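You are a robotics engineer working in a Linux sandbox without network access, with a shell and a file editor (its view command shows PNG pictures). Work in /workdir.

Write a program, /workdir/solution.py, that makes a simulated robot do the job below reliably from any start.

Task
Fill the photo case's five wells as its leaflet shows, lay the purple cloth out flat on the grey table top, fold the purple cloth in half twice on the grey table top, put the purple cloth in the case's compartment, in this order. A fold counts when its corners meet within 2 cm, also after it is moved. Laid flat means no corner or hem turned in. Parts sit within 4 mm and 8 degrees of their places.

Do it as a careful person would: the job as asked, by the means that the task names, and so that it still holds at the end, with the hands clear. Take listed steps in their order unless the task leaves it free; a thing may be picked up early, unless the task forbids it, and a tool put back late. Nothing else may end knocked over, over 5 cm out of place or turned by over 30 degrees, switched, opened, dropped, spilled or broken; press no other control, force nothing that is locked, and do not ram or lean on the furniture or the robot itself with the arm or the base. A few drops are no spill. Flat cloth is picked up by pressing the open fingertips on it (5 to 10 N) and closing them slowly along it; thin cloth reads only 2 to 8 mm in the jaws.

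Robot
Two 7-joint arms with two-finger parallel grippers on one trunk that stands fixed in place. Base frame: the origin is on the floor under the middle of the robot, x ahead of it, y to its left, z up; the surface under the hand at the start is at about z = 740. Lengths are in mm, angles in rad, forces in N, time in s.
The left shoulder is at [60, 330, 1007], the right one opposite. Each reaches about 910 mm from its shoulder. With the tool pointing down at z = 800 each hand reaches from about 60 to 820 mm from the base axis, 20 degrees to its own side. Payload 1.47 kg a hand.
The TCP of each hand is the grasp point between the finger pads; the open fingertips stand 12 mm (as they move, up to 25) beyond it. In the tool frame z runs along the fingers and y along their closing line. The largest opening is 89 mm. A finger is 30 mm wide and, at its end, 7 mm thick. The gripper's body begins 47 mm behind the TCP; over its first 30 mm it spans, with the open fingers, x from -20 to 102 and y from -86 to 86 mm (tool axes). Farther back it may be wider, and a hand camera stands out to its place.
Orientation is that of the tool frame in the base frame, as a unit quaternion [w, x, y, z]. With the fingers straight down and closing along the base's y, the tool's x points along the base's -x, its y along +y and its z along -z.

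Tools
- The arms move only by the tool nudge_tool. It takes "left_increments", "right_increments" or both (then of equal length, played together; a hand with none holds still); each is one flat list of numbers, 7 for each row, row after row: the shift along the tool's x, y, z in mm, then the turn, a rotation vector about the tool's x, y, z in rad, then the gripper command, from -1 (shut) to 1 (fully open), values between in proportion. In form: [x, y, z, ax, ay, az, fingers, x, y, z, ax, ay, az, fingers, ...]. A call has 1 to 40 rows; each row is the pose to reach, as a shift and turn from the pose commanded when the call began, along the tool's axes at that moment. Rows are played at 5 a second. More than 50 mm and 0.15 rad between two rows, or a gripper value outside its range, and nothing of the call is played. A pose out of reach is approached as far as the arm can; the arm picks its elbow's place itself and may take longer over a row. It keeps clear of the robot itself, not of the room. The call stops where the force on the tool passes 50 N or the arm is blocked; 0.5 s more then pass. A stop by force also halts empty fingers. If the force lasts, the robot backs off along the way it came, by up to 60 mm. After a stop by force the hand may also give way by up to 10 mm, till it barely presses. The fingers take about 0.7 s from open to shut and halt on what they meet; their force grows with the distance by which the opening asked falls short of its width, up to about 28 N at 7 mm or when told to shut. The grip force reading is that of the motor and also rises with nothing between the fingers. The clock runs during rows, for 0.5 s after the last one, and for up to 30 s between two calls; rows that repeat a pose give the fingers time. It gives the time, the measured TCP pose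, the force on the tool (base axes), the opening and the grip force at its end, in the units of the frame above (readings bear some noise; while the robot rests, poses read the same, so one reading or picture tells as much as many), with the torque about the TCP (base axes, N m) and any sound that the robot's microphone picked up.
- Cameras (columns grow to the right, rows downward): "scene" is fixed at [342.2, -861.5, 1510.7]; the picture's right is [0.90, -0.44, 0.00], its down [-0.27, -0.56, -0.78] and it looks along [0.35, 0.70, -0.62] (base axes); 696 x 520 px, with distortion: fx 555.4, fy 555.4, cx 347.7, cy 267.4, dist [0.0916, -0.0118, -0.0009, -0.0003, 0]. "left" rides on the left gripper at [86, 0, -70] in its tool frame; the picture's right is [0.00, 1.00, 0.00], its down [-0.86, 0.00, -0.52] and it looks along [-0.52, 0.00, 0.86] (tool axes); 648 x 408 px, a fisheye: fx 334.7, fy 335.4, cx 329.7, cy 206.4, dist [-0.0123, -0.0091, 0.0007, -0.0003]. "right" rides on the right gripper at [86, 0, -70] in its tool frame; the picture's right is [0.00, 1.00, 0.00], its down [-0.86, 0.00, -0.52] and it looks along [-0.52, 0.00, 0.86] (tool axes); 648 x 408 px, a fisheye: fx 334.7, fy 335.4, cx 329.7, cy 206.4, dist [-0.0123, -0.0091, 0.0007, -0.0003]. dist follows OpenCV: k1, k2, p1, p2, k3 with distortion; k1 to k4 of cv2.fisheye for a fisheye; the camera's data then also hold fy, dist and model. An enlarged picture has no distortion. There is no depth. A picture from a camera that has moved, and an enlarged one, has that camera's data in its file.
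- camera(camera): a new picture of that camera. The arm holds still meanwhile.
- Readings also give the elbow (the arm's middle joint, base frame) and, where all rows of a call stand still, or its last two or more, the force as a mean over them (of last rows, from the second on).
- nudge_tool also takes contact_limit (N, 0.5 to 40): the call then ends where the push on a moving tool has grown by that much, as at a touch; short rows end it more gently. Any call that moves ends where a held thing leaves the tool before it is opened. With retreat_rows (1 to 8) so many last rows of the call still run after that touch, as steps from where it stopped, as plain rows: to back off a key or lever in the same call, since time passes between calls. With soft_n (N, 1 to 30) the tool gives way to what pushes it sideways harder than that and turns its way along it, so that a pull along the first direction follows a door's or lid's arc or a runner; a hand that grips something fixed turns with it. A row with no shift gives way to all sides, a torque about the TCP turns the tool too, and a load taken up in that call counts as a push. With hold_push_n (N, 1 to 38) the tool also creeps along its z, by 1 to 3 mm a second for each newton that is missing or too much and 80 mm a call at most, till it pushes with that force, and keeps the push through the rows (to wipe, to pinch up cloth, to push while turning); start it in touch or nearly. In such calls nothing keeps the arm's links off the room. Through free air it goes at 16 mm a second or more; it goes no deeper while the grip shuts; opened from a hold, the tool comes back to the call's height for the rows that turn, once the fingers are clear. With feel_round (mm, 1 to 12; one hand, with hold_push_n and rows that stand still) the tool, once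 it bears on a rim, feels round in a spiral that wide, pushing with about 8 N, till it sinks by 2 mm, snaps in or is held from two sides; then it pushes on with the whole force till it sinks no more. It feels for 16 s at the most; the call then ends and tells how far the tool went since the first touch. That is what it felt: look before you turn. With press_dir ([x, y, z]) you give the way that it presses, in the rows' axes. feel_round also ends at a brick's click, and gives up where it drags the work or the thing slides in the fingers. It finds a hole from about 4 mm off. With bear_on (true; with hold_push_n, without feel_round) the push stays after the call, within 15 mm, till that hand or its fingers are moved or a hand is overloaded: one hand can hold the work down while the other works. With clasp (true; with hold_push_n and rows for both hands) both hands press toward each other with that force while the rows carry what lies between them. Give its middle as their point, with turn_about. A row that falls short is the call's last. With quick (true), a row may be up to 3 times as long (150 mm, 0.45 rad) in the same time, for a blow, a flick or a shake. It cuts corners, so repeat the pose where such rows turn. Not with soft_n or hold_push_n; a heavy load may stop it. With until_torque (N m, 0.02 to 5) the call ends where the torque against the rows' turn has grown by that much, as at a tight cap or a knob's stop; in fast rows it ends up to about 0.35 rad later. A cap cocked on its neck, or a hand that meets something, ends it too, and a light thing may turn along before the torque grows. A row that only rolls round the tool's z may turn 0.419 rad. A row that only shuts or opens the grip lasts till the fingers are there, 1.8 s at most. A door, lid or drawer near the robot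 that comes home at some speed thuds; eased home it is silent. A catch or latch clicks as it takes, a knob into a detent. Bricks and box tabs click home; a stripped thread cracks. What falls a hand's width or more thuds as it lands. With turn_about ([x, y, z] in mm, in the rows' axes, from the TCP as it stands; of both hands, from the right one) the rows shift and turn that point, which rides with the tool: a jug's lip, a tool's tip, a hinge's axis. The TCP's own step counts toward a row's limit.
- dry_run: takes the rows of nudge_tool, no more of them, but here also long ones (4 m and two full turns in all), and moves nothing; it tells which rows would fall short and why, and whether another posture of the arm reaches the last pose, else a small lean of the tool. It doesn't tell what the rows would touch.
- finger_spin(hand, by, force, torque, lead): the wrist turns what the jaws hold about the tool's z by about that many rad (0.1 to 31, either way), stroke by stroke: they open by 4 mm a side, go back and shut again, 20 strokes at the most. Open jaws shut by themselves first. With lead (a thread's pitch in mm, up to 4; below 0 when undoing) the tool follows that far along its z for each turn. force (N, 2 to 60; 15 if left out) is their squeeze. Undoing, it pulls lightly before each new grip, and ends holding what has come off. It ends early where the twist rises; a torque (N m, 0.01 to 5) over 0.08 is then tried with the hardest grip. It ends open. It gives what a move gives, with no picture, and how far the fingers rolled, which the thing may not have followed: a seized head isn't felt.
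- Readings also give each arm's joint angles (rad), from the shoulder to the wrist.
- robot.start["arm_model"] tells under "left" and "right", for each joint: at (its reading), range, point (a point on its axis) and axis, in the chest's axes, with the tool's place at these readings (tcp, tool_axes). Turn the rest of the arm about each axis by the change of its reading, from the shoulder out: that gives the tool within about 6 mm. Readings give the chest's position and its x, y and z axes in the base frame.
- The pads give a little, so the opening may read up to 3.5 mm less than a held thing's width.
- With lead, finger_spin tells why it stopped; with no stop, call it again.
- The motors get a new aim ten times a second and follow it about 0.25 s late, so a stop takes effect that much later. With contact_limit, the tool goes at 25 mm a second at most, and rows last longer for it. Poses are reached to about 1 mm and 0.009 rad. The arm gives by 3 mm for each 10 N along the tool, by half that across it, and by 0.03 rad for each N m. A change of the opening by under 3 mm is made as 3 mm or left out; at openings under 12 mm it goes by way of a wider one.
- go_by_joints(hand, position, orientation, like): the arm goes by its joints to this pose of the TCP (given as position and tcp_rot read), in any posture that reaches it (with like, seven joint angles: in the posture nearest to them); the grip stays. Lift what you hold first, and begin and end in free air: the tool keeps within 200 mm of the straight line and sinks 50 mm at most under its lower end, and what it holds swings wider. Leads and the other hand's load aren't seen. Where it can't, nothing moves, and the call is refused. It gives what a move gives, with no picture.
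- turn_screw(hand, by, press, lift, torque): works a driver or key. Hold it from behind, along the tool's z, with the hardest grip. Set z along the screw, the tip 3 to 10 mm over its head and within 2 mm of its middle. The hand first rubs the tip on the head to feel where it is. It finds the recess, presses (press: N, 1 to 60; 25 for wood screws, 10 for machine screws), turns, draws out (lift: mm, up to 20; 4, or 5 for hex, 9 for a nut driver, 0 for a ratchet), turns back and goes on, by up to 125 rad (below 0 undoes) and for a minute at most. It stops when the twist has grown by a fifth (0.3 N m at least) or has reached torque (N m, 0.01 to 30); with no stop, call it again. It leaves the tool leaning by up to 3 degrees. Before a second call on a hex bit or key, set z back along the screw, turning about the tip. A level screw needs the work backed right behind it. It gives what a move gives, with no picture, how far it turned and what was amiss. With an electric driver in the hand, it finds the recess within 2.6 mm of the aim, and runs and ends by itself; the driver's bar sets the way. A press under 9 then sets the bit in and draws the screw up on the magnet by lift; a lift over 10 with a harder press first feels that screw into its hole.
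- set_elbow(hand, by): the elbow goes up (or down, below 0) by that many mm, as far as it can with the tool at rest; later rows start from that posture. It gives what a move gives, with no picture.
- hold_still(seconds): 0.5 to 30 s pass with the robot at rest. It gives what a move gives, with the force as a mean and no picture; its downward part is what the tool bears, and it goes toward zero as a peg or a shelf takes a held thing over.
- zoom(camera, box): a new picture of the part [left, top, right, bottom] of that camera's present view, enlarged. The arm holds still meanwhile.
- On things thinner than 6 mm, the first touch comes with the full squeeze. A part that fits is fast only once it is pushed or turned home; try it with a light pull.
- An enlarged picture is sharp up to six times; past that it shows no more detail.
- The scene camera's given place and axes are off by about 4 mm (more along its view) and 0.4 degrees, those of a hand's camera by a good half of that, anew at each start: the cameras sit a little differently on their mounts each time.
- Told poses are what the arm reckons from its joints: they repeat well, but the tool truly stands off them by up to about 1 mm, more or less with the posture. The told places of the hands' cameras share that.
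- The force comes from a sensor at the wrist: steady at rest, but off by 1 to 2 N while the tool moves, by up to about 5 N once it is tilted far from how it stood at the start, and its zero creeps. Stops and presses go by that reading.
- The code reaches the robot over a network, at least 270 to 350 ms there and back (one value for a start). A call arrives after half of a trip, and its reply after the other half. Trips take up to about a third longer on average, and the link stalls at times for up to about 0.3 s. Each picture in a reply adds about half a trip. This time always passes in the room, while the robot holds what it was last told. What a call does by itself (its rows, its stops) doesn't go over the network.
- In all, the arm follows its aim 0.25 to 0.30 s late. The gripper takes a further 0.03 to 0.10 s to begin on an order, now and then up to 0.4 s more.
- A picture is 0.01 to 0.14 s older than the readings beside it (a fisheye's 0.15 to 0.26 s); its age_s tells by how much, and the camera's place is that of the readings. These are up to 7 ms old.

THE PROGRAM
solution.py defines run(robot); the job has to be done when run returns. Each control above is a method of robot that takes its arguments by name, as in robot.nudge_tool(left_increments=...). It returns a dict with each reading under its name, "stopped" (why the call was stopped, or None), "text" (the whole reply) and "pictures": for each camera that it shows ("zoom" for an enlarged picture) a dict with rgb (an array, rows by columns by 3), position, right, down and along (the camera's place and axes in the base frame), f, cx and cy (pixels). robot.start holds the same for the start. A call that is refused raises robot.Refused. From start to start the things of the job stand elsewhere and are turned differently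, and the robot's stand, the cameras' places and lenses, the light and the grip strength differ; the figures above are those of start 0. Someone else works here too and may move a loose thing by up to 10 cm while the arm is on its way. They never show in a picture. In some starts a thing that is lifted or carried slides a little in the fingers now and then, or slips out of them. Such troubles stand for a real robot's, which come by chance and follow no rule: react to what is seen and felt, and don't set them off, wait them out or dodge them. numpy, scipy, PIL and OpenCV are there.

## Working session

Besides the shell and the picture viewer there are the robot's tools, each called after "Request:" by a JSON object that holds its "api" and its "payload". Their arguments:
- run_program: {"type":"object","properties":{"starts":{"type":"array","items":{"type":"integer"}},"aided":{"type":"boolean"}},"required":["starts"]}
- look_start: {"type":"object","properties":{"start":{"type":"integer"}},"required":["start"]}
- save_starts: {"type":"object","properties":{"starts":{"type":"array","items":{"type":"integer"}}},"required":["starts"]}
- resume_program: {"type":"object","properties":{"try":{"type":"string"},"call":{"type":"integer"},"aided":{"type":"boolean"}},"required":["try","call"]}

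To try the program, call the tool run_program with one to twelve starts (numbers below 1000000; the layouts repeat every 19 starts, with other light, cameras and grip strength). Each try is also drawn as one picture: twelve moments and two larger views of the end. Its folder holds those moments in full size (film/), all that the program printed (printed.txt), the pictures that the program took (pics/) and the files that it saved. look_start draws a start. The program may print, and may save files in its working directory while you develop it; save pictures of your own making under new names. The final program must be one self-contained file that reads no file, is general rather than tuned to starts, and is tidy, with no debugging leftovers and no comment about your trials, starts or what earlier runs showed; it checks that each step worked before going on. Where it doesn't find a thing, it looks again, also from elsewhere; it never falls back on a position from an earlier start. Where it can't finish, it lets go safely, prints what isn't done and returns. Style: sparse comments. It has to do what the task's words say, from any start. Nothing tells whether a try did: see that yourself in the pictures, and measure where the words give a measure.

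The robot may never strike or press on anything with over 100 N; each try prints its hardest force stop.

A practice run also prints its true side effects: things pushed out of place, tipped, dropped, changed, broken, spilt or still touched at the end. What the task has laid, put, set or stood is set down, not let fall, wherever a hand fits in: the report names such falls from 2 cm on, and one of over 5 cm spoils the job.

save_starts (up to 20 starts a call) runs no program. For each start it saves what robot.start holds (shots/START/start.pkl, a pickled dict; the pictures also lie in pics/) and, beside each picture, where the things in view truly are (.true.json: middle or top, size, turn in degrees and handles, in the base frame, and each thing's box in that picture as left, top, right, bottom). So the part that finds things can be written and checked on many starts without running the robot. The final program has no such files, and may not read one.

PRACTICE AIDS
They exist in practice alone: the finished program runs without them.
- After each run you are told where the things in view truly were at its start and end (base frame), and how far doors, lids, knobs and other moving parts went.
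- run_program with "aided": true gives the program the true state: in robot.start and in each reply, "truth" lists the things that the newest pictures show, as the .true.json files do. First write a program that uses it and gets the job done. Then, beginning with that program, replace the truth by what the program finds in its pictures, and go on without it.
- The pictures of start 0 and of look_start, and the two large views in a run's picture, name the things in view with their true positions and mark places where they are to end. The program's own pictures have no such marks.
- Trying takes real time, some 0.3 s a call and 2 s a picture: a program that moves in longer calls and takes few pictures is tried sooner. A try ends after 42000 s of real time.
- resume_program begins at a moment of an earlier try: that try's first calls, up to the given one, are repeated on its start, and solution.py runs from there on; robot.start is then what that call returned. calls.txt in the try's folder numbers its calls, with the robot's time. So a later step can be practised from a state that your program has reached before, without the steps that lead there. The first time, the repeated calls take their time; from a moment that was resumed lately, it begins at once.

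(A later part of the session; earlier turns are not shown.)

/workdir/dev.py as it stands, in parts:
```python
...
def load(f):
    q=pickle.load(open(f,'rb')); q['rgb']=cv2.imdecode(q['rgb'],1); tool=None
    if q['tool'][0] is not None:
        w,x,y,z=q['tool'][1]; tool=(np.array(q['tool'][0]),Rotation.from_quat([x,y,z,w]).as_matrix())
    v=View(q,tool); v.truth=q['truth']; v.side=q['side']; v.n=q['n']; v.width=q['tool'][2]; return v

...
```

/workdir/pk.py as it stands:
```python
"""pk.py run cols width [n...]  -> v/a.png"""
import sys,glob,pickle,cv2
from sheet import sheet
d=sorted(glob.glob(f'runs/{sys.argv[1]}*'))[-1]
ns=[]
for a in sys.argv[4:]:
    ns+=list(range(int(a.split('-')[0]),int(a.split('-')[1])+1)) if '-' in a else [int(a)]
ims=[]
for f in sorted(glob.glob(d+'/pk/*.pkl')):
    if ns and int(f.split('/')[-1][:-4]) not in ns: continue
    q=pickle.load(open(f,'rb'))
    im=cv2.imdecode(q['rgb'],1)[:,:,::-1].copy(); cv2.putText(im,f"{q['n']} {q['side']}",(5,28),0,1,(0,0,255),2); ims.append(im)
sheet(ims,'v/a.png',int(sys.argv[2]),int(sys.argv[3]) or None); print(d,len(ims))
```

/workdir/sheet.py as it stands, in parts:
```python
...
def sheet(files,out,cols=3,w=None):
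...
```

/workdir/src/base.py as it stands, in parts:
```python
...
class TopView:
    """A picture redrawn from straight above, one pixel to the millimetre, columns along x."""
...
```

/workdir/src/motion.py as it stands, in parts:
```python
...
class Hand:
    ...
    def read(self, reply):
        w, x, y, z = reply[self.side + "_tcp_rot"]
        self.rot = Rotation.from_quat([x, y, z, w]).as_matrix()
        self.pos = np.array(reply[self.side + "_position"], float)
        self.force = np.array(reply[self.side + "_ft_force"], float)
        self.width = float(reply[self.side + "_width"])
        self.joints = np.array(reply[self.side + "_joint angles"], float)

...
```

Request:
{"api": "run_program", "payload": {"starts": [19,20,21,22,23,24,25,26,27,28], "aided": true}}

```text
start 19: the program ran to its end; ended at 56 s after 34 calls; force stops 0; side effects: none; picture: runs/015_start19/film.png
truly, at the start (base frame, mm): orange photo case middle [561.0, -133.0, 753.0], turned -84.0 degrees; puck light middle [625.0, -392.0, 765.0], turned -102.0 degrees; macro lens middle [380.0, -341.0, 768.0], turned -102.0 degrees; ball head middle [435.0, -373.0, 777.0], turned 132.0 degrees; putty pot middle [562.0, -387.0, 767.0], turned -48.0 degrees; lens spray middle [497.0, -365.0, 780.0], turned -102.0 degrees; purple cloth middle [423.0, 136.0, 759.0], its own corners [[456.0, 253.0, 741.0], [487.0, 131.0, 741.0], [344.0, 104.0, 741.0], [334.0, 107.0, 741.0]], 25% lying open; grey table top top [699.0, -10.0, 740.0], turned 90.0 degrees; case's compartment top [617.0, -127.0, 745.0], turned -84.0 degrees; narrow plywood board middle [510.0, -368.0, 744.0], turned -102.0 degrees
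truly, at the end (base frame, mm): orange photo case middle [561.0, -133.0, 753.0], turned -84.0 degrees; puck light middle [625.0, -392.0, 765.0], turned -102.0 degrees; macro lens middle [380.0, -341.0, 768.0], turned -102.0 degrees; ball head middle [435.0, -373.0, 777.0], turned 132.0 degrees; putty pot middle [562.0, -387.0, 767.0], turned -48.0 degrees; lens spray middle [497.0, -365.0, 780.0], turned -102.0 degrees; purple cloth middle [423.0, 136.0, 759.0], its own corners [[456.0, 253.0, 741.0], [487.0, 131.0, 741.0], [344.0, 104.0, 741.0], [334.0, 107.0, 741.0]], 25% lying open; grey table top top [699.0, -10.0, 740.0], turned 90.0 degrees; case's compartment top [617.0, -127.0, 745.0], turned -84.0 degrees; narrow plywood board middle [510.0, -368.0, 744.0], turned -102.0 degrees; cross coupler middle [645.0, -535.0, 753.0], turned -45.0 degrees; nylon spacer middle [740.0, -530.0, 758.0], turned -90.0 degrees; teal gear motor middle [645.0, -636.0, 758.0], turned -90.0 degrees; nylon spacer middle [740.0, -560.0, 758.0], turned -90.0 degrees; pin rack middle [740.0, -575.0, 747.0], turned -90.0 degrees; brass thumb nut middle [740.0, -590.0, 754.0], turned -90.0 degrees

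start 20: the program ran to its end; ended at 60 s after 35 calls; force stops 0; side effects: none; picture: runs/015_start20/film.png
truly, at the start (base frame, mm): orange photo case middle [571.0, -289.0, 753.0], turned -99.0 degrees; puck light middle [624.0, -537.0, 765.0], turned -96.0 degrees; macro lens middle [376.0, -512.0, 768.0], turned -96.0 degrees; ball head middle [439.0, -519.0, 777.0], turned -96.0 degrees; putty pot middle [551.0, -530.0, 767.0], turned -96.0 degrees; lens spray middle [494.0, -524.0, 780.0], turned -96.0 degrees; purple cloth middle [436.0, -91.0, 761.0], its own corners [[423.0, 28.0, 741.0], [506.0, -63.0, 741.0], [377.0, -218.0, 740.0], [378.0, -183.0, 752.0]], 22% lying open; grey table top top [699.0, -160.0, 740.0], turned 90.0 degrees; case's compartment top [627.0, -297.0, 745.0], turned -99.0 degrees; narrow plywood board middle [507.0, -525.0, 744.0], turned -96.0 degrees
truly, at the end (base frame, mm): orange photo case middle [571.0, -289.0, 753.0], turned -99.0 degrees; puck light middle [624.0, -537.0, 765.0], turned -96.0 degrees; macro lens middle [376.0, -512.0, 768.0], turned -96.0 degrees; ball head middle [439.0, -519.0, 777.0], turned -96.0 degrees; putty pot middle [551.0, -530.0, 767.0], turned -96.0 degrees; lens spray middle [494.0, -524.0, 780.0], turned -96.0 degrees; purple cloth middle [436.0, -91.0, 761.0], its own corners [[423.0, 28.0, 741.0], [506.0, -63.0, 741.0], [377.0, -218.0, 740.0], [378.0, -183.0, 752.0]], 22% lying open; grey table top top [699.0, -160.0, 740.0], turned 90.0 degrees; case's compartment top [627.0, -297.0, 745.0], turned -99.0 degrees; narrow plywood board middle [507.0, -525.0, 744.0], turned -96.0 degrees; cross coupler middle [645.0, -685.0, 753.0], turned -45.0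 degrees; nylon spacer middle [740.0, -680.0, 758.0], turned -90.0 degrees; teal gear motor middle [645.0, -786.0, 758.0], turned -90.0 degrees; nylon spacer middle [740.0, -710.0, 758.0], turned -90.0 degrees; pin rack middle [740.0, -725.0, 747.0], turned -90.0 degrees; brass thumb nut middle [740.0, -740.0, 754.0], turned -90.0 degrees

start 21: the program ran to its end; ended at 56 s after 34 calls; force stops 0; side effects: none; picture: runs/015_start21/film.png
truly, at the start (base frame, mm): orange photo case middle [480.0, -259.0, 753.0], turned -80.0 degrees; puck light middle [572.0, -470.0, 765.0], turned -87.0 degrees; macro lens middle [322.0, -484.0, 768.0], turned -87.0 degrees; ball head middle [386.0, -481.0, 777.0], turned -87.0 degrees; putty pot middle [463.0, -485.0, 767.0], turned -143.0 degrees; lens spray middle [414.0, -410.0, 762.0], turned -175.0 degrees; purple cloth middle [369.0, -30.0, 757.0], its own corners [[383.0, 95.0, 741.0], [422.0, -28.0, 741.0], [264.0, -122.0, 757.0], [232.0, -77.0, 723.0]], 29% lying open; grey table top top [649.0, -110.0, 740.0], turned 90.0 degrees; case's compartment top [535.0, -250.0, 745.0], turned -80.0 degrees; narrow plywood board middle [454.0, -477.0, 744.0], turned -87.0 degrees
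truly, at the end (base frame, mm): orange photo case middle [480.0, -259.0, 753.0], turned -80.0 degrees; puck light middle [572.0, -470.0, 765.0], turned -87.0 degrees; macro lens middle [322.0, -484.0, 768.0], turned -87.0 degrees; ball head middle [386.0, -481.0, 777.0], turned -87.0 degrees; putty pot middle [463.0, -485.0, 767.0], turned -143.0 degrees; lens spray middle [414.0, -410.0, 762.0], turned -175.0 degrees; purple cloth middle [369.0, -30.0, 757.0], its own corners [[383.0, 95.0, 741.0], [422.0, -28.0, 741.0], [264.0, -122.0, 757.0], [232.0, -77.0, 723.0]], 29% lying open; grey table top top [649.0, -110.0, 740.0], turned 90.0 degrees; case's compartment top [535.0, -250.0, 745.0], turned -80.0 degrees; narrow plywood board middle [454.0, -477.0, 744.0], turned -87.0 degrees; cross coupler middle [595.0, -635.0, 753.0], turned -45.0 degrees; nylon spacer middle [690.0, -630.0, 758.0], turned -90.0 degrees; teal gear motor middle [595.0, -736.0, 758.0], turned -90.0 degrees; nylon spacer middle [690.0, -660.0, 758.0], turned -90.0 degrees; pin rack middle [690.0, -675.0, 747.0], turned -90.0 degrees; brass thumb nut middle [690.0, -690.0, 754.0], turned -90.0 degrees

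start 22: the program ran to its end; ended at 54 s after 34 calls; force stops 0; side effects: none; picture: runs/015_start22/film.png
truly, at the start (base frame, mm): orange photo case middle [478.0, -64.0, 753.0], turned -26.0 degrees; puck light middle [455.0, -406.0, 765.0], turned -51.0 degrees; macro lens middle [288.0, -347.0, 768.0], turned 82.0 degrees; ball head middle [282.0, -410.0, 777.0], turned 7.0 degrees; putty pot middle [458.0, -302.0, 756.0], turned 6.0 degrees; lens spray middle [357.0, -366.0, 780.0], turned -177.0 degrees; purple cloth middle [359.0, 141.0, 759.0], its own corners [[376.0, 259.0, 741.0], [438.0, 158.0, 741.0], [296.0, 77.0, 762.0], [389.0, 100.0, 791.0]], 22% lying open; grey table top top [599.0, -10.0, 740.0], turned 90.0 degrees; case's compartment top [503.0, -13.0, 745.0], turned -26.0 degrees; photo kit leaflet middle [831.0, -189.0, 873.0], turned -84.0 degrees; narrow plywood board middle [405.0, -375.0, 744.0], turned -90.0 degrees; nylon spacer middle [640.0, -530.0, 758.0], turned -90.0 degrees; roller post middle [715.0, -508.0, 760.0], turned -90.0 degrees; cross coupler middle [545.0, -535.0, 753.0], turned -45.0 degrees; nylon spacer middle [640.0, -560.0, 758.0], turned -90.0 degrees; roller post middle [715.0, -556.0, 760.0], turned -90.0 degrees
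truly, at the end (base frame, mm): orange photo case middle [478.0, -64.0, 753.0], turned -26.0 degrees; puck light middle [455.0, -406.0, 765.0], turned -51.0 degrees; macro lens middle [288.0, -347.0, 768.0], turned 82.0 degrees; ball head middle [282.0, -410.0, 777.0], turned 7.0 degrees; putty pot middle [458.0, -302.0, 756.0], turned 6.0 degrees; lens spray middle [357.0, -366.0, 780.0], turned -177.0 degrees; purple cloth middle [359.0, 141.0, 759.0], its own corners [[376.0, 259.0, 741.0], [438.0, 158.0, 741.0], [296.0, 77.0, 762.0], [389.0, 100.0, 791.0]], 22% lying open; grey table top top [599.0, -10.0, 740.0], turned 90.0 degrees; case's compartment top [503.0, -13.0, 745.0], turned -26.0 degrees; narrow plywood board middle [405.0, -375.0, 744.0], turned -90.0 degrees; cross coupler middle [545.0, -535.0, 753.0], turned -45.0 degrees; teal gear motor middle [545.0, -636.0, 758.0], turned -90.0 degrees; nylon spacer middle [640.0, -530.0, 758.0], turned -90.0 degrees; nylon spacer middle [640.0, -560.0, 758.0], turned -90.0 degrees; pin rack middle [640.0, -575.0, 747.0], turned -90.0 degrees; brass thumb nut middle [640.0, -590.0, 754.0], turned -90.0 degrees

start 23: the program ran to its end; ended at 54 s after 34 calls; force stops 0; side effects: none; picture: runs/015_start23/film.png
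truly, at the start (base frame, mm): orange photo case middle [520.0, -154.0, 753.0], turned -93.0 degrees; puck light middle [528.0, -391.0, 765.0], turned -93.0 degrees; macro lens middle [278.0, -377.0, 768.0], turned -93.0 degrees; ball head middle [342.0, -381.0, 777.0], turned -93.0 degrees; putty pot middle [454.0, -387.0, 767.0], turned -93.0 degrees; lens spray middle [378.0, -309.0, 751.0], turned 177.0 degrees; purple cloth middle [398.0, 168.0, 758.0], its own corners [[426.0, 287.0, 741.0], [479.0, 177.0, 741.0], [343.0, 120.0, 761.0], [383.0, 93.0, 757.0]], 23% lying open; grey table top top [598.0, -10.0, 740.0], turned 90.0 degrees; case's compartment top [576.0, -157.0, 745.0], turned -93.0 degrees; narrow plywood board middle [410.0, -384.0, 744.0], turned -93.0 degrees; cross coupler middle [545.0, -535.0, 753.0], turned -45.0 degrees; nylon spacer middle [640.0, -530.0, 758.0], turned -90.0 degrees; roller post middle [715.0, -508.0, 760.0], turned -90.0 degrees; nylon spacer middle [640.0, -560.0, 758.0], turned -90.0 degrees; pin rack middle [640.0, -575.0, 747.0], turned -90.0 degrees; brass thumb nut middle [640.0, -590.0, 754.0], turned -90.0 degrees
truly, at the end (base frame, mm): orange photo case middle [520.0, -154.0, 753.0], turned -93.0 degrees; puck light middle [528.0, -391.0, 765.0], turned -93.0 degrees; macro lens middle [278.0, -377.0, 768.0], turned -93.0 degrees; ball head middle [342.0, -381.0, 777.0], turned -93.0 degrees; putty pot middle [454.0, -387.0, 767.0], turned -93.0 degrees; lens spray middle [378.0, -309.0, 751.0], turned 177.0 degrees; purple cloth middle [398.0, 168.0, 758.0], its own corners [[426.0, 287.0, 741.0], [479.0, 177.0, 741.0], [343.0, 120.0, 761.0], [383.0, 93.0, 757.0]], 23% lying open; grey table top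 top [598.0, -10.0, 740.0], turned 90.0 degrees; case's compartment top [576.0, -157.0, 745.0], turned -93.0 degrees; narrow plywood board middle [410.0, -384.0, 744.0], turned -93.0 degrees; cross coupler middle [545.0, -535.0, 753.0], turned -45.0 degrees; nylon spacer middle [640.0, -530.0, 758.0], turned -90.0 degrees; teal gear motor middle [545.0, -636.0, 758.0], turned -90.0 degrees; nylon spacer middle [640.0, -560.0, 758.0], turned -90.0 degrees; pin rack middle [640.0, -575.0, 747.0], turned -90.0 degrees; brass thumb nut middle [640.0, -590.0, 754.0], turned -90.0 degrees

start 24: the program ran to its end; ended at 56 s after 34 calls; force stops 0; side effects: none; picture: runs/015_start24/film.png
truly, at the start (base frame, mm): orange photo case middle [382.0, -108.0, 753.0], turned 10.0 degrees; puck light middle [524.0, -384.0, 765.0], turned -105.0 degrees; macro lens middle [278.0, -398.0, 768.0], turned -89.0 degrees; ball head middle [353.0, -347.0, 777.0], turned 7.0 degrees; putty pot middle [453.0, -371.0, 767.0], turned -89.0 degrees; lens spray middle [396.0, -372.0, 780.0], turned -89.0 degrees; purple cloth middle [376.0, 159.0, 761.0], its own corners [[392.0, 261.0, 741.0], [427.0, 128.0, 741.0], [279.0, 91.0, 769.0], [278.0, 98.0, 741.0]], 24% lying open; grey table top top [599.0, -10.0, 740.0], turned 90.0 degrees; case's compartment top [372.0, -53.0, 745.0], turned 10.0 degrees; narrow plywood board middle [409.0, -372.0, 744.0], turned -89.0 degrees; photo kit leaflet middle [811.0, -215.0, 873.0], turned -98.0 degrees; cross coupler middle [545.0, -535.0, 753.0], turned -45.0 degrees; nylon spacer middle [640.0, -530.0, 758.0], turned -90.0 degrees; nylon spacer middle [640.0, -560.0, 758.0], turned -90.0 degrees; roller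 post middle [715.0, -508.0, 760.0], turned -90.0 degrees; pin rack middle [640.0, -575.0, 747.0], turned -90.0 degrees
truly, at the end (base frame, mm): orange photo case middle [382.0, -108.0, 753.0], turned 10.0 degrees; puck light middle [524.0, -384.0, 765.0], turned -105.0 degrees; macro lens middle [278.0, -398.0, 768.0], turned -89.0 degrees; ball head middle [353.0, -347.0, 777.0], turned 7.0 degrees; putty pot middle [453.0, -371.0, 767.0], turned -89.0 degrees; lens spray middle [396.0, -372.0, 780.0], turned -89.0 degrees; purple cloth middle [376.0, 159.0, 761.0], its own corners [[392.0, 261.0, 741.0], [427.0, 128.0, 741.0], [279.0, 91.0, 769.0], [278.0, 98.0, 741.0]], 24% lying open; grey table top top [599.0, -10.0, 740.0], turned 90.0 degrees; case's compartment top [372.0, -53.0, 745.0], turned 10.0 degrees; narrow plywood board middle [409.0, -372.0, 744.0], turned -89.0 degrees; cross coupler middle [545.0, -535.0, 753.0], turned -45.0 degrees; nylon spacer middle [640.0, -530.0, 758.0], turned -90.0 degrees; teal gear motor middle [545.0, -636.0, 758.0], turned -90.0 degrees; nylon spacer middle [640.0, -560.0, 758.0], turned -90.0 degrees; pin rack middle [640.0, -575.0, 747.0], turned -90.0 degrees; brass thumb nut middle [640.0, -590.0, 754.0], turned -90.0 degrees

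start 25: the program ran to its end; ended at 55 s after 34 calls; force stops 0; side effects: none; picture: runs/015_start25/film.png
truly, at the start (base frame, mm): orange photo case middle [514.0, -195.0, 753.0], turned -104.0 degrees; puck light middle [578.0, -427.0, 765.0], turned -96.0 degrees; macro lens middle [331.0, -426.0, 768.0], turned -14.0 degrees; ball head middle [394.0, -436.0, 777.0], turned -147.0 degrees; putty pot middle [505.0, -419.0, 767.0], turned -96.0 degrees; lens spray middle [450.0, -428.0, 780.0], turned 75.0 degrees; purple cloth middle [400.0, 36.0, 761.0], its own corners [[368.0, 158.0, 741.0], [453.0, 47.0, 741.0], [312.0, -51.0, 745.0], [341.0, -30.0, 741.0]], 25% lying open; grey table top top [649.0, -60.0, 740.0], turned 90.0 degrees; case's compartment top [569.0, -209.0, 745.0], turned -104.0 degrees; narrow plywood board middle [461.0, -414.0, 744.0], turned -96.0 degrees; cross coupler middle [595.0, -585.0, 753.0], turned -45.0 degrees; photo kit leaflet middle [851.0, -159.0, 873.0], turned -86.0 degrees; nylon spacer middle [690.0, -580.0, 758.0], turned -90.0 degrees; roller post middle [765.0, -558.0, 760.0], turned -90.0 degrees; nylon spacer middle [690.0, -610.0, 758.0], turned -90.0 degrees; pin rack middle [690.0, -625.0, 747.0], turned -90.0 degrees
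truly, at the end (base frame, mm): orange photo case middle [514.0, -195.0, 753.0], turned -104.0 degrees; puck light middle [578.0, -427.0, 765.0], turned -96.0 degrees; macro lens middle [331.0, -426.0, 768.0], turned -14.0 degrees; ball head middle [394.0, -436.0, 777.0], turned -147.0 degrees; putty pot middle [505.0, -419.0, 767.0], turned -96.0 degrees; lens spray middle [450.0, -428.0, 780.0], turned 75.0 degrees; purple cloth middle [400.0, 36.0, 761.0], its own corners [[368.0, 158.0, 741.0], [453.0, 47.0, 741.0], [312.0, -51.0, 745.0], [341.0, -30.0, 741.0]], 25% lying open; grey table top top [649.0, -60.0, 740.0], turned 90.0 degrees; case's compartment top [569.0, -209.0, 745.0], turned -104.0 degrees; narrow plywood board middle [461.0, -414.0, 744.0], turned -96.0 degrees; cross coupler middle [595.0, -585.0, 753.0], turned -45.0 degrees; nylon spacer middle [690.0, -580.0, 758.0], turned -90.0 degrees; teal gear motor middle [595.0, -686.0, 758.0], turned -90.0 degrees; nylon spacer middle [690.0, -610.0, 758.0], turned -90.0 degrees; pin rack middle [690.0, -625.0, 747.0], turned -90.0 degrees; brass thumb nut middle [690.0, -640.0, 754.0], turned -90.0 degrees

start 26: the program ran to its end; ended at 55 s after 34 calls; force stops 0; side effects: none; picture: runs/015_start26/film.png
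truly, at the start (base frame, mm): orange photo case middle [445.0, -109.0, 753.0], turned -45.0 degrees; puck light middle [519.0, -400.0, 765.0], turned 2.0 degrees; macro lens middle [275.0, -394.0, 768.0], turned 136.0 degrees; ball head middle [337.0, -375.0, 777.0], turned -90.0 degrees; putty pot middle [438.0, -408.0, 767.0], turned 1.0 degrees; lens spray middle [410.0, -364.0, 780.0], turned -70.0 degrees; purple cloth middle [377.0, 144.0, 759.0], its own corners [[387.0, 256.0, 741.0], [435.0, 139.0, 741.0], [269.0, 68.0, 741.0], [364.0, 52.0, 782.0]], 23% lying open; grey table top top [599.0, -10.0, 740.0], turned 90.0 degrees; case's compartment top [485.0, -70.0, 745.0], turned -45.0 degrees; narrow plywood board middle [405.0, -375.0, 744.0], turned -90.0 degrees; cross coupler middle [545.0, -535.0, 753.0], turned -45.0 degrees
truly, at the end (base frame, mm): orange photo case middle [445.0, -109.0, 753.0], turned -45.0 degrees; puck light middle [519.0, -400.0, 765.0], turned 2.0 degrees; macro lens middle [275.0, -394.0, 768.0], turned 136.0 degrees; ball head middle [337.0, -375.0, 777.0], turned -90.0 degrees; putty pot middle [438.0, -408.0, 767.0], turned 1.0 degrees; lens spray middle [410.0, -364.0, 780.0], turned -70.0 degrees; purple cloth middle [377.0, 144.0, 759.0], its own corners [[387.0, 256.0, 741.0], [435.0, 139.0, 741.0], [269.0, 68.0, 741.0], [364.0, 52.0, 782.0]], 23% lying open; grey table top top [599.0, -10.0, 740.0], turned 90.0 degrees; case's compartment top [485.0, -70.0, 745.0], turned -45.0 degrees; narrow plywood board middle [405.0, -375.0, 744.0], turned -90.0 degrees; cross coupler middle [545.0, -535.0, 753.0], turned -45.0 degrees; nylon spacer middle [640.0, -530.0, 758.0], turned -90.0 degrees; teal gear motor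 middle [545.0, -636.0, 758.0], turned -90.0 degrees; nylon spacer middle [640.0, -560.0, 758.0], turned -90.0 degrees; pin rack middle [640.0, -575.0, 747.0], turned -90.0 degrees; brass thumb nut middle [640.0, -590.0, 754.0], turned -90.0 degrees

start 27: the program ran to its end; ended at 47 s after 30 calls; force stops 0; side effects: none; picture: runs/015_start27/film.png
truly, at the start (base frame, mm): orange photo case middle [563.0, -163.0, 753.0], turned 89.0 degrees; puck light middle [625.0, -403.0, 765.0], turned -148.0 degrees; macro lens middle [373.0, -375.0, 768.0], turned -90.0 degrees; ball head middle [455.0, -292.0, 766.0], turned -69.0 degrees; putty pot middle [549.0, -375.0, 767.0], turned -90.0 degrees; lens spray middle [597.0, -299.0, 762.0], turned -177.0 degrees; purple cloth middle [420.0, 127.0, 758.0], its own corners [[447.0, 248.0, 741.0], [481.0, 125.0, 741.0], [297.0, 87.0, 760.0], [389.0, 33.0, 790.0]], 24% lying open; grey table top top [699.0, -10.0, 740.0], turned 90.0 degrees; case's compartment top [507.0, -162.0, 745.0], turned 89.0 degrees; narrow plywood board middle [505.0, -375.0, 744.0], turned -90.0 degrees
truly, at the end (base frame, mm): orange photo case middle [563.0, -163.0, 753.0], turned 89.0 degrees; puck light middle [625.0, -403.0, 765.0], turned -148.0 degrees; macro lens middle [373.0, -375.0, 768.0], turned -90.0 degrees; ball head middle [455.0, -292.0, 766.0], turned -69.0 degrees; putty pot middle [549.0, -375.0, 767.0], turned -90.0 degrees; lens spray middle [597.0, -299.0, 762.0], turned -177.0 degrees; purple cloth middle [420.0, 127.0, 758.0], its own corners [[447.0, 248.0, 741.0], [481.0, 125.0, 741.0], [297.0, 87.0, 760.0], [389.0, 33.0, 790.0]], 24% lying open; grey table top top [699.0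, -10.0, 740.0], turned 90.0 degrees; case's compartment top [507.0, -162.0, 745.0], turned 89.0 degrees; narrow plywood board middle [505.0, -375.0, 744.0], turned -90.0 degrees; cross coupler middle [645.0, -535.0, 753.0], turned -45.0 degrees; nylon spacer middle [740.0, -530.0, 758.0], turned -90.0 degrees; nylon spacer middle [740.0, -560.0, 758.0], turned -90.0 degrees; roller post middle [815.0, -508.0, 760.0], turned -90.0 degrees; pin rack middle [740.0, -575.0, 747.0], turned -90.0 degrees; brass thumb nut middle [740.0, -590.0, 754.0], turned -90.0 degrees

start 28: the program ran to its end; ended at 62 s after 35 calls; force stops 0; side effects: none; picture: runs/015_start28/film.png
truly, at the start (base frame, mm): orange photo case middle [425.0, -301.0, 753.0], turned -75.0 degrees; puck light middle [523.0, -525.0, 765.0], turned -90.0 degrees; macro lens middle [279.0, -502.0, 768.0], turned -112.0 degrees; ball head middle [337.0, -525.0, 777.0], turned -90.0 degrees; putty pot middle [449.0, -525.0, 767.0], turned -90.0 degrees; lens spray middle [352.0, -456.0, 751.0], turned 137.0 degrees; purple cloth middle [388.0, 1.0, 760.0], its own corners [[395.0, 116.0, 741.0], [452.0, -10.0, 741.0], [312.0, -42.0, 741.0], [317.0, -38.0, 741.0]], 23% lying open; grey table top top [599.0, -160.0, 740.0], turned 90.0 degrees; case's compartment top [479.0, -286.0, 745.0], turned -75.0 degrees; narrow plywood board middle [405.0, -525.0, 744.0], turned -90.0 degrees; cross coupler middle [545.0, -685.0, 753.0], turned -45.0 degrees; teal gear motor middle [545.0, -786.0, 758.0], turned -90.0 degrees
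truly, at the end (base frame, mm): orange photo case middle [425.0, -301.0, 753.0], turned -75.0 degrees; puck light middle [523.0, -525.0, 765.0], turned -90.0 degrees; macro lens middle [279.0, -502.0, 768.0], turned -112.0 degrees; ball head middle [337.0, -525.0, 777.0], turned -90.0 degrees; putty pot middle [449.0, -525.0, 767.0], turned -90.0 degrees; lens spray middle [352.0, -456.0, 751.0], turned 137.0 degrees; purple cloth middle [388.0, 1.0, 760.0], its own corners [[395.0, 116.0, 741.0], [452.0, -10.0, 741.0], [312.0, -42.0, 741.0], [317.0, -38.0, 741.0]], 23% lying open; grey table top top [599.0, -160.0, 740.0], turned 90.0 degrees; case's compartment top [479.0, -286.0, 745.0], turned -75.0 degrees; narrow plywood board middle [405.0, -525.0, 744.0], turned -90.0 degrees; cross coupler middle [545.0, -685.0, 753.0], turned -45.0 degrees; nylon spacer middle [640.0, -680.0, 758.0], turned -90.0 degrees; teal gear motor middle [545.0, -786.0, 758.0], turned -90.0 degrees; nylon spacer middle [640.0, -710.0, 758.0], turned -90.0 degrees; pin rack middle [640.0, -725.0, 747.0], turned -90.0 degrees; brass thumb nut middle [640.0, -740.0, 754.0], turned -90.0 degrees
```

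```bash
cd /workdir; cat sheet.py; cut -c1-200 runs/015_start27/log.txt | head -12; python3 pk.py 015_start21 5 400
```

```text
import sys,cv2,numpy as np,os
def sheet(files,out,cols=3,w=None):
    ims=[cv2.imread(f) if isinstance(f,str) else f for f in files]
    if w: ims=[cv2.resize(i,(w,int(i.shape[0]*w/i.shape[1])),interpolation=cv2.INTER_AREA) for i in ims]
    H=max(i.shape[0] for i in ims);W=max(i.shape[1] for i in ims)
    rows=(len(ims)+cols-1)//cols
    S=np.zeros((rows*H,cols*W,3),np.uint8)
    for k,i in enumerate(ims):
        y,x=k//cols*H,k%cols*W
        S[y:y+i.shape[0],x:x+i.shape[1]]=i
        if isinstance(files[k],str): cv2.putText(S,os.path.basename(files[k])[:-4],(x+4,y+16),0,0.5,(0,0,255),1)
    cv2.imwrite(out,S)
if __name__=='__main__':
    sheet(sys.argv[4:],sys.argv[1],int(sys.argv[2]),int(sys.argv[3]) or None)
[1] {left: 13, right: 13} real=5.6/6 t=3.4 L[450.5,286.0,1208.7] F[-0.2,0.1,0.0] w88.9 q[0.4,-0.2,-0.4,1.6,0.2,1.8,-1.5] R[469.4,-316.2,1208.8] F[0.2,0.3,0.0] w88.9 q[1.1,-0.3,-1.0,1.5,0.0,1.8,-1.4]
[2] camera {camera: left} real=2.9/9
[3] camera {camera: right} real=2.1/11
[4] camera {camera: scene} real=2.1/13
[5] zoom {camera: right, box: [181.0, 95.0, 372.0, 289.0]} real=1.6/14
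[6] zoom {camera: right, box: [301.0, 95.0, 489.0, 288.0]} real=1.9/16
[7] {right: 8} real=3.7/20 t=8.7 R[650.0,-197.0,966.3] F[-0.2,0.0,0.0] w88.9 q[0.9,0.5,-0.9,1.6,0.6,1.1,-1.1]
[8] zoom {camera: right, box: [202.0, 15.0, 458.0, 264.0]} real=1.3/21
[9] {right: 12} real=5.1/26 t=12.4 R[641.2,-142.5,969.3] F[-0.1,-0.2,0.0] w88.9 q[1.3,0.8,-1.3,1.5,0.7,1.2,0.5]
[10] zoom {camera: right, box: [205.0, 18.0, 458.0, 264.0]} real=1.8/28
puck light
[11] {right: 9} real=4.2/32 t=15.6 R[614.2,-407.9,881.1] F[0.1,-0.3,0.5] w88.9 q[0.7,0.6,-1.0,1.8,0.6,1.1,-0.9]
runs/015_start21 19
```

View /workdir/v/a.png

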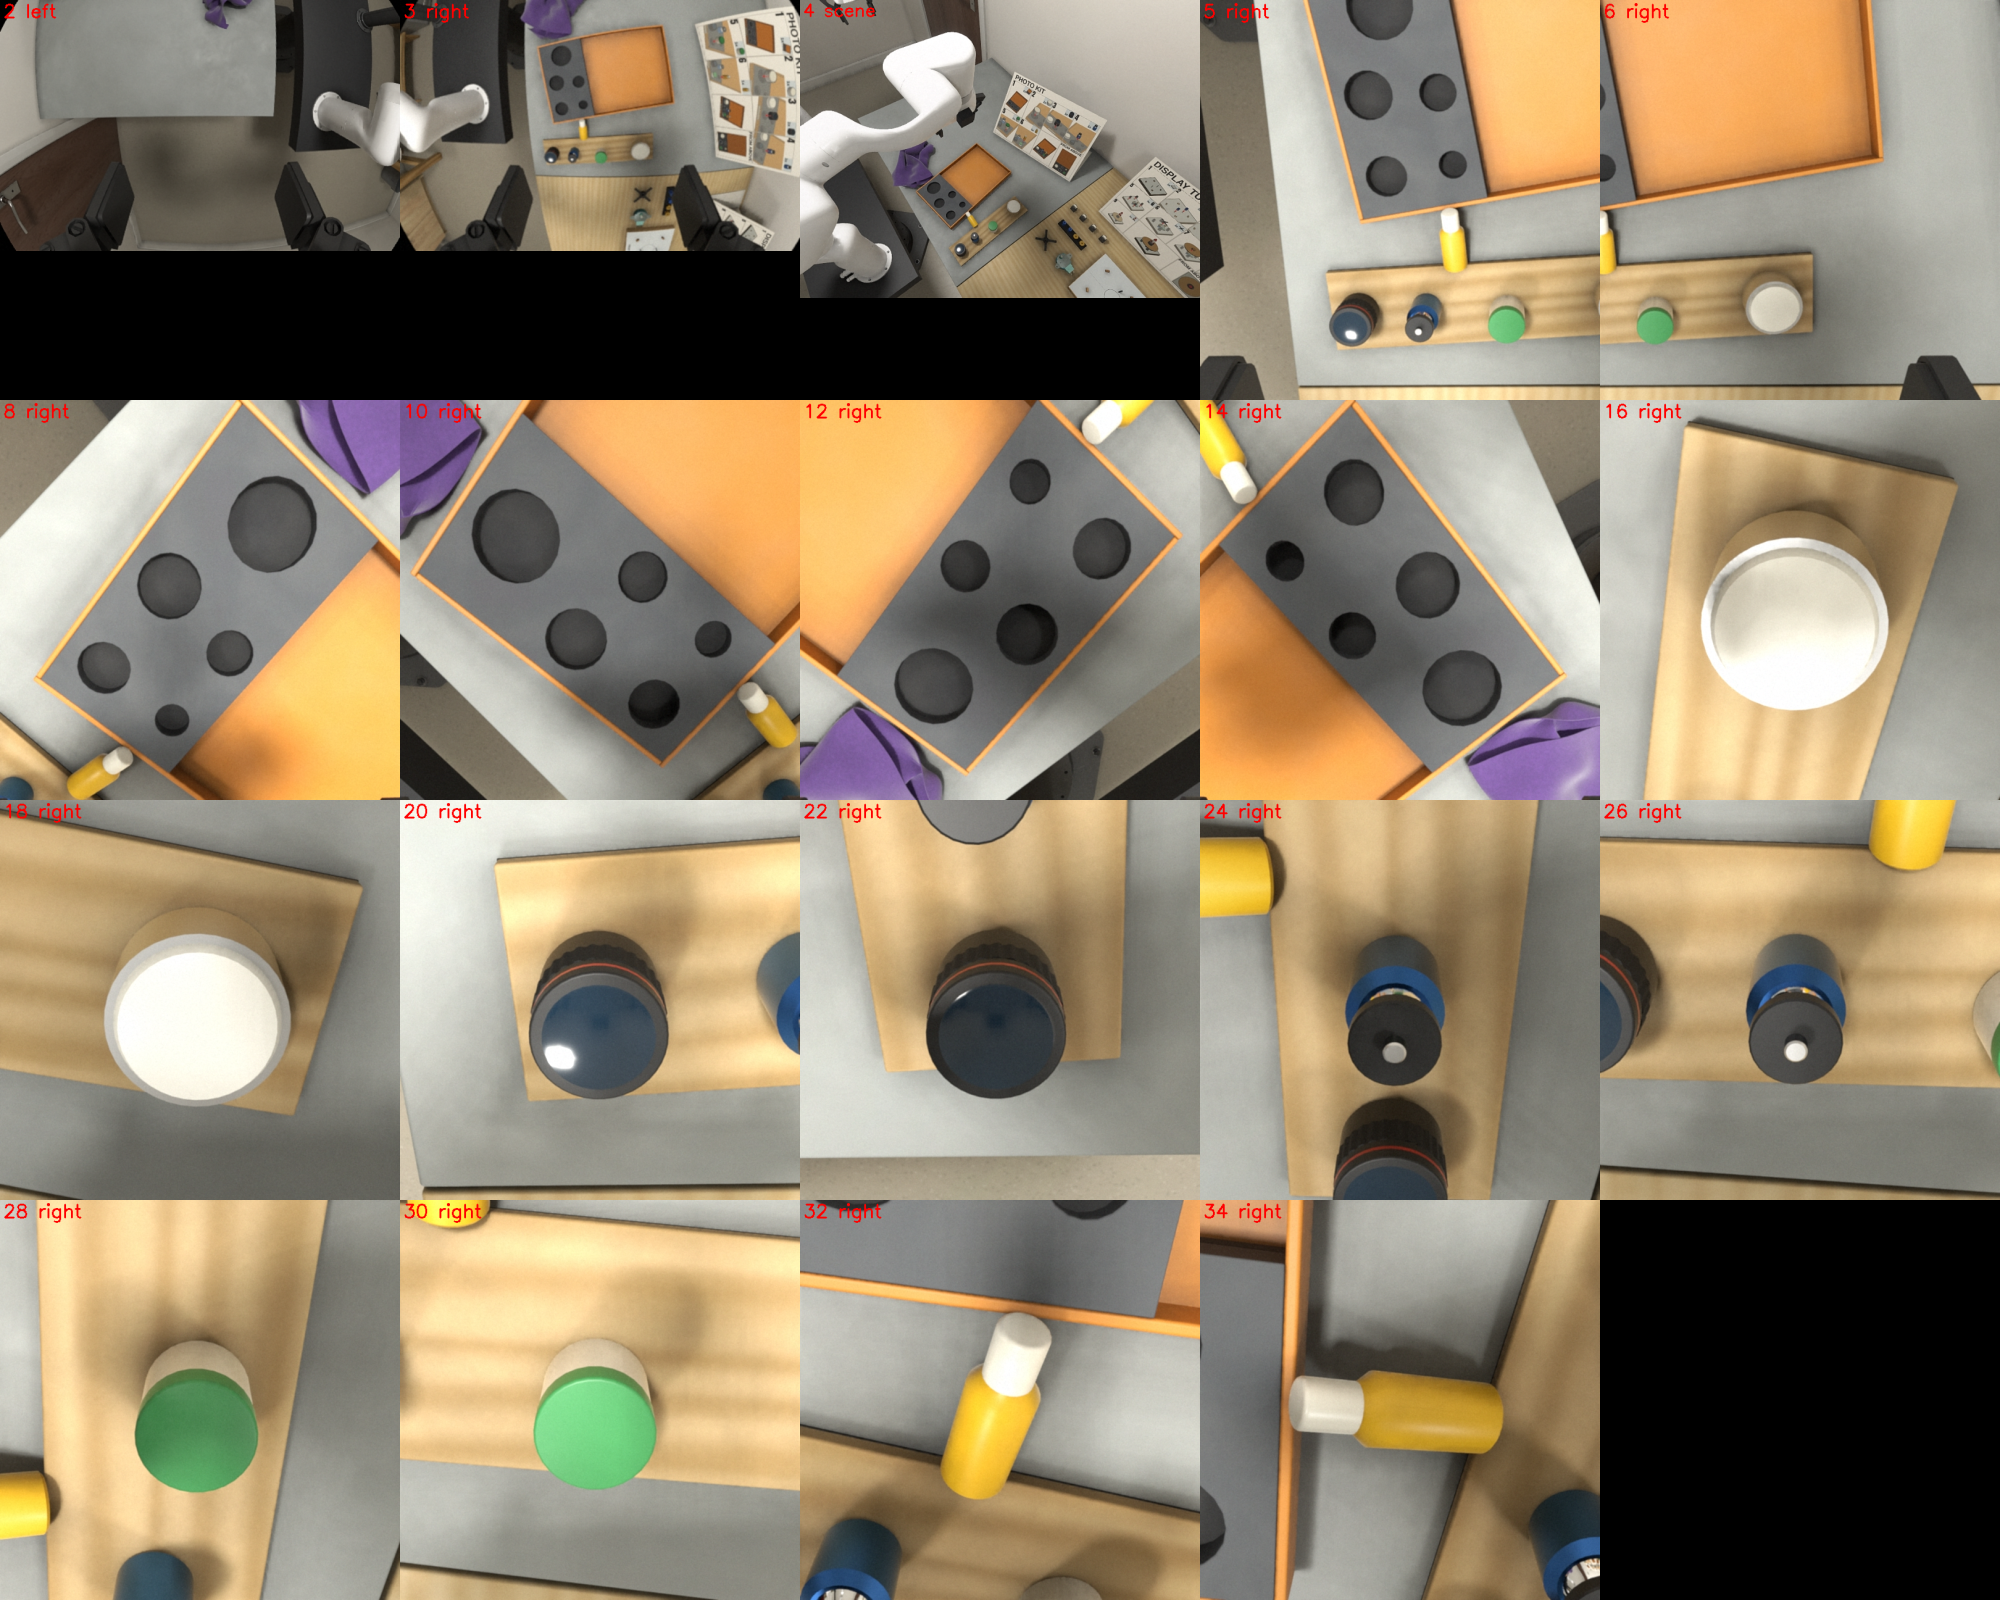

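```bash
cd /workdir && cat > t3.py <<'E'
exec(open('dev.py').read())
import glob
from sheet import sheet
ims=[]
for d in sorted(glob.glob('runs/015*')):
    L,R=load(d+'/pk/002.pkl'),load(d+'/pk/003.pkl')
    tl,tr=TopView(L,(100,-20),(1000,600),740),TopView(R,(100,-700),(1000,-20),740)
    im=np.vstack([tr.rgb,tl.rgb]).transpose(1,0,2)[::-1,::-1,::-1].copy(); ims.append(im)
sheet(ims,'v/a.png',3,640)
E
python3 t3.py
```

```text
Traceback (most recent call last):
  File "/workdir/t3.py", line 6, in <module>
    L,R=load(d+'/pk/002.pkl'),load(d+'/pk/003.pkl')
        ~~~~^^^^^^^^^^^^^^^^^
  File "<string>", line 42, in load
FileNotFoundError: [Errno 2] No such file or directory: 'runs/015_start20/pk/002.pkl'
```

View /workdir/v/a.png

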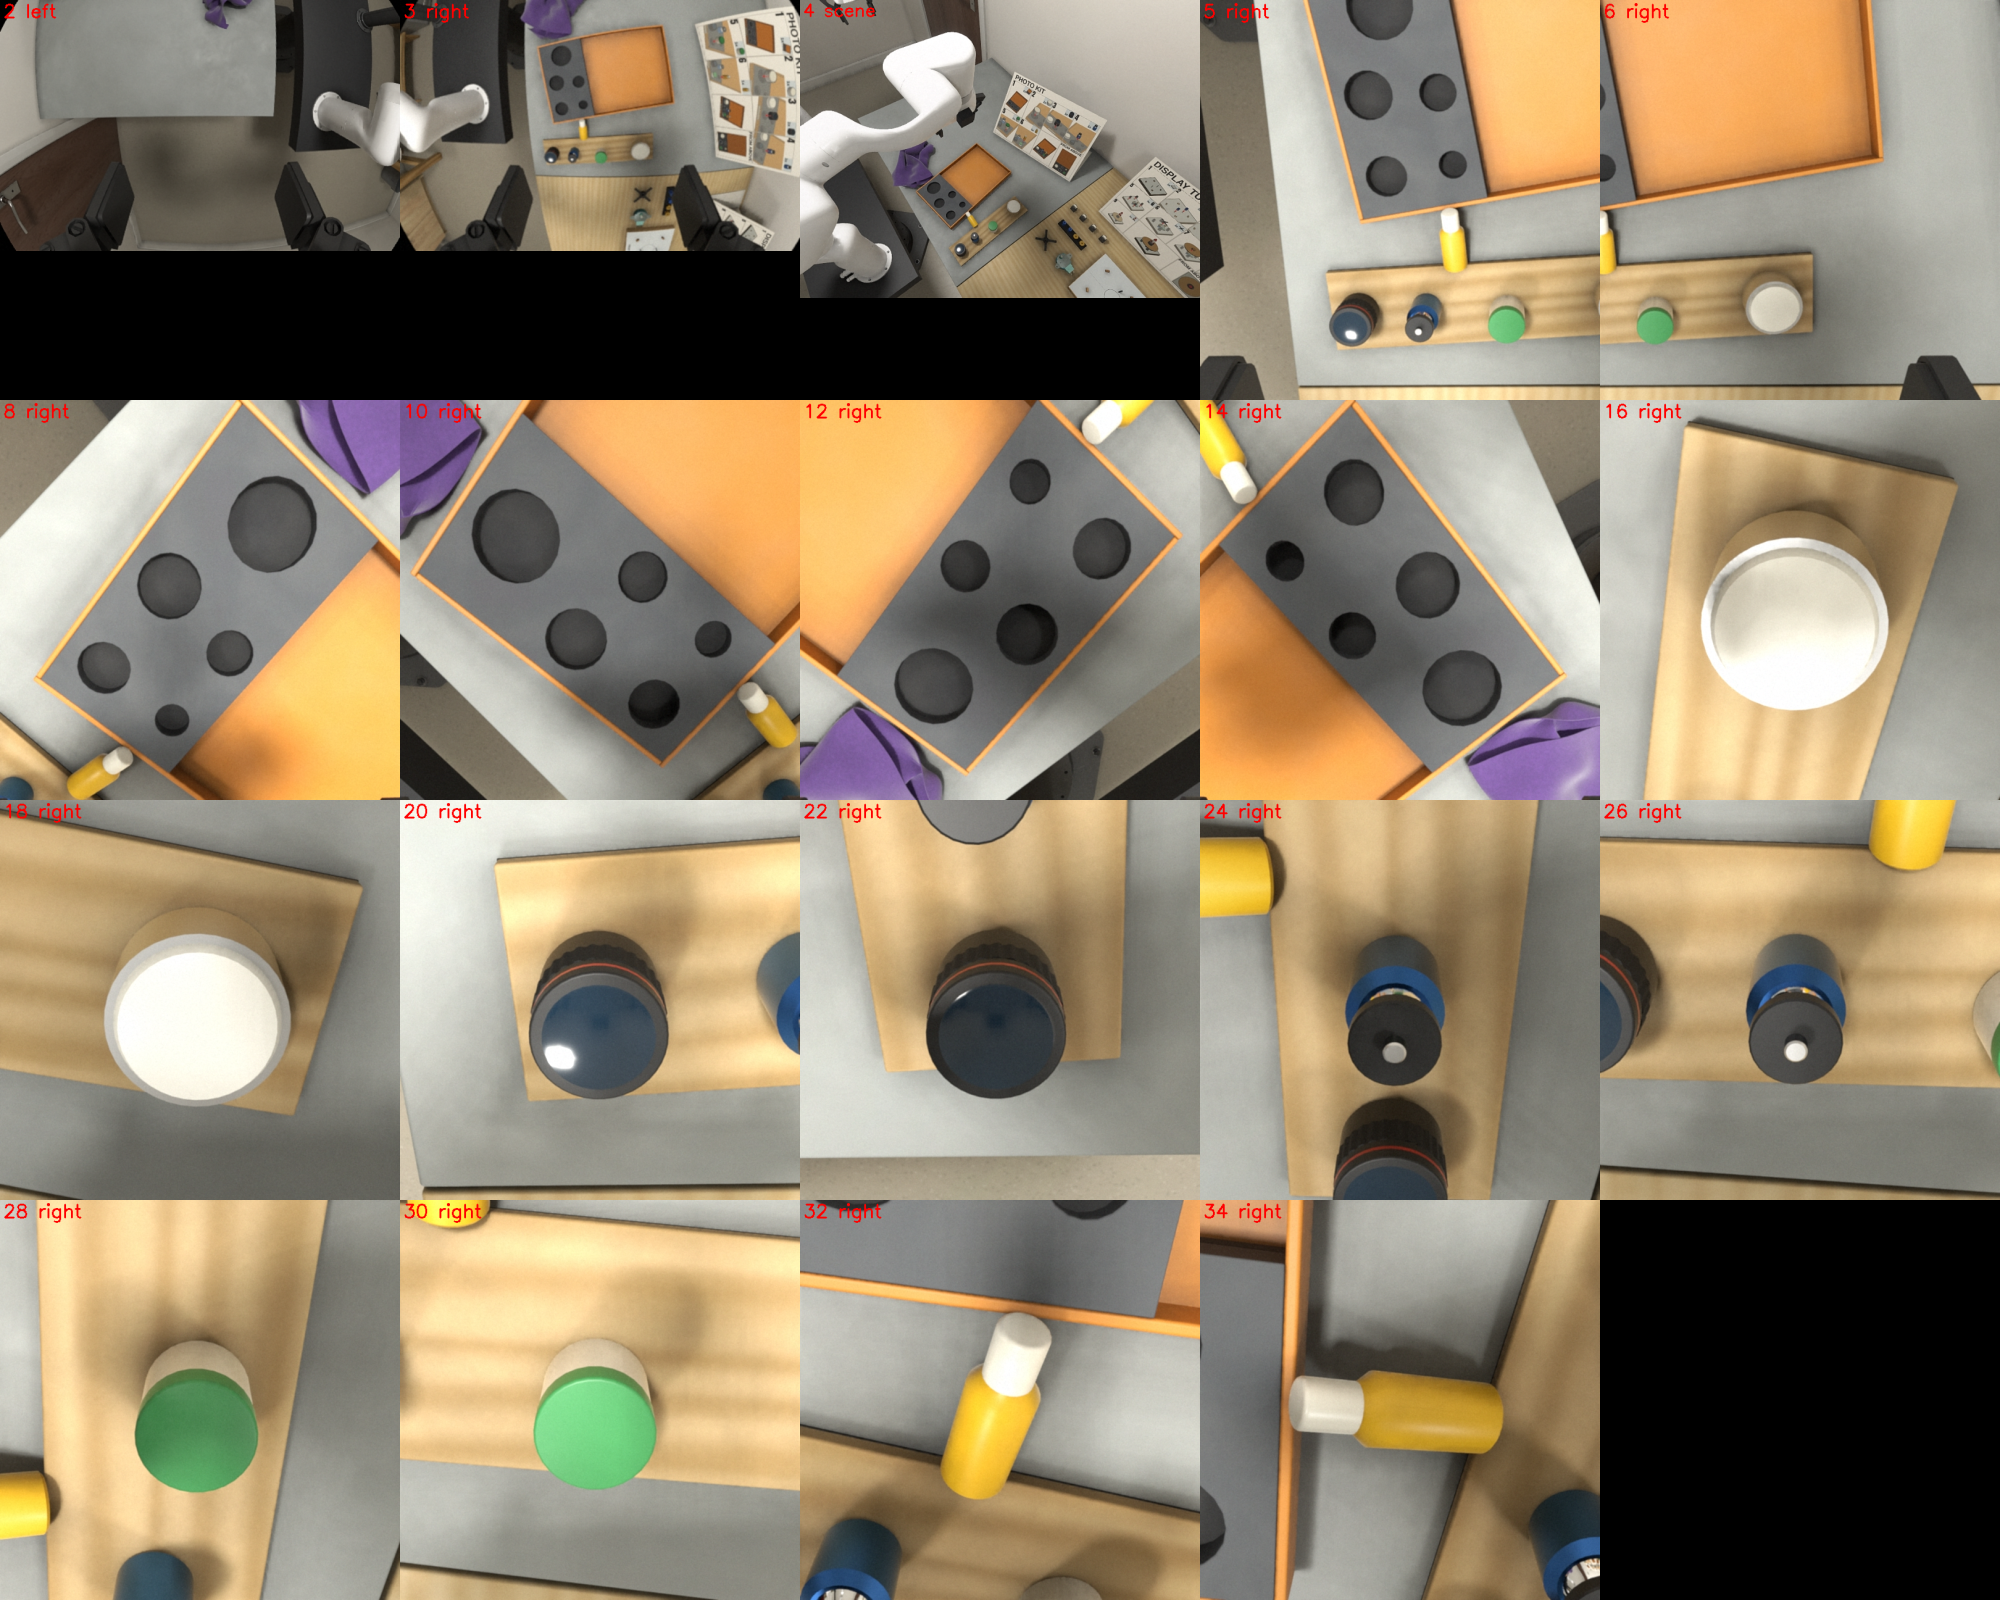

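```bash
cd /workdir && cat >> dev.py <<'E'
import glob
def views(d): return [load(f) for f in sorted(glob.glob(d+'/pk/*.pkl'))]
E
sed -i "s/L,R=load.*/L,R=views(d)[:2]/" t3.py; rm v/a.png; python3 t3.py; head -2 runs/015_start20/log.txt
```

```text
[1] {left: 20, right: 20} real=7.7/8 t=4.8 L[453.3,198.8,1124.8] F[-0.1,-0.2,-0.2] w88.9 q[0.3,-0.2,-0.1,1.9,0.1,1.5,-2.0] R[466.2,-338.4,1140.0] F[0.3,-0.3,-0.4] w88.9 q[-0.6,-0.2,0.4,1.8,0.2,1.6,0.1]
[2] {left: 14, right: 14} real=5.3/13 t=8.5 L[451.2,286.5,1207.8] F[-0.1,0.0,-0.2] w88.9 q[0.2,-0.2,-0.2,1.6,0.2,1.8,-1.5] R[469.5,-315.9,1208.7] F[-0.1,-0.3,-0.7] w88.9 q[-0.4,-0.1,0.3,1.5,0.3,1.8,-1.7]
```

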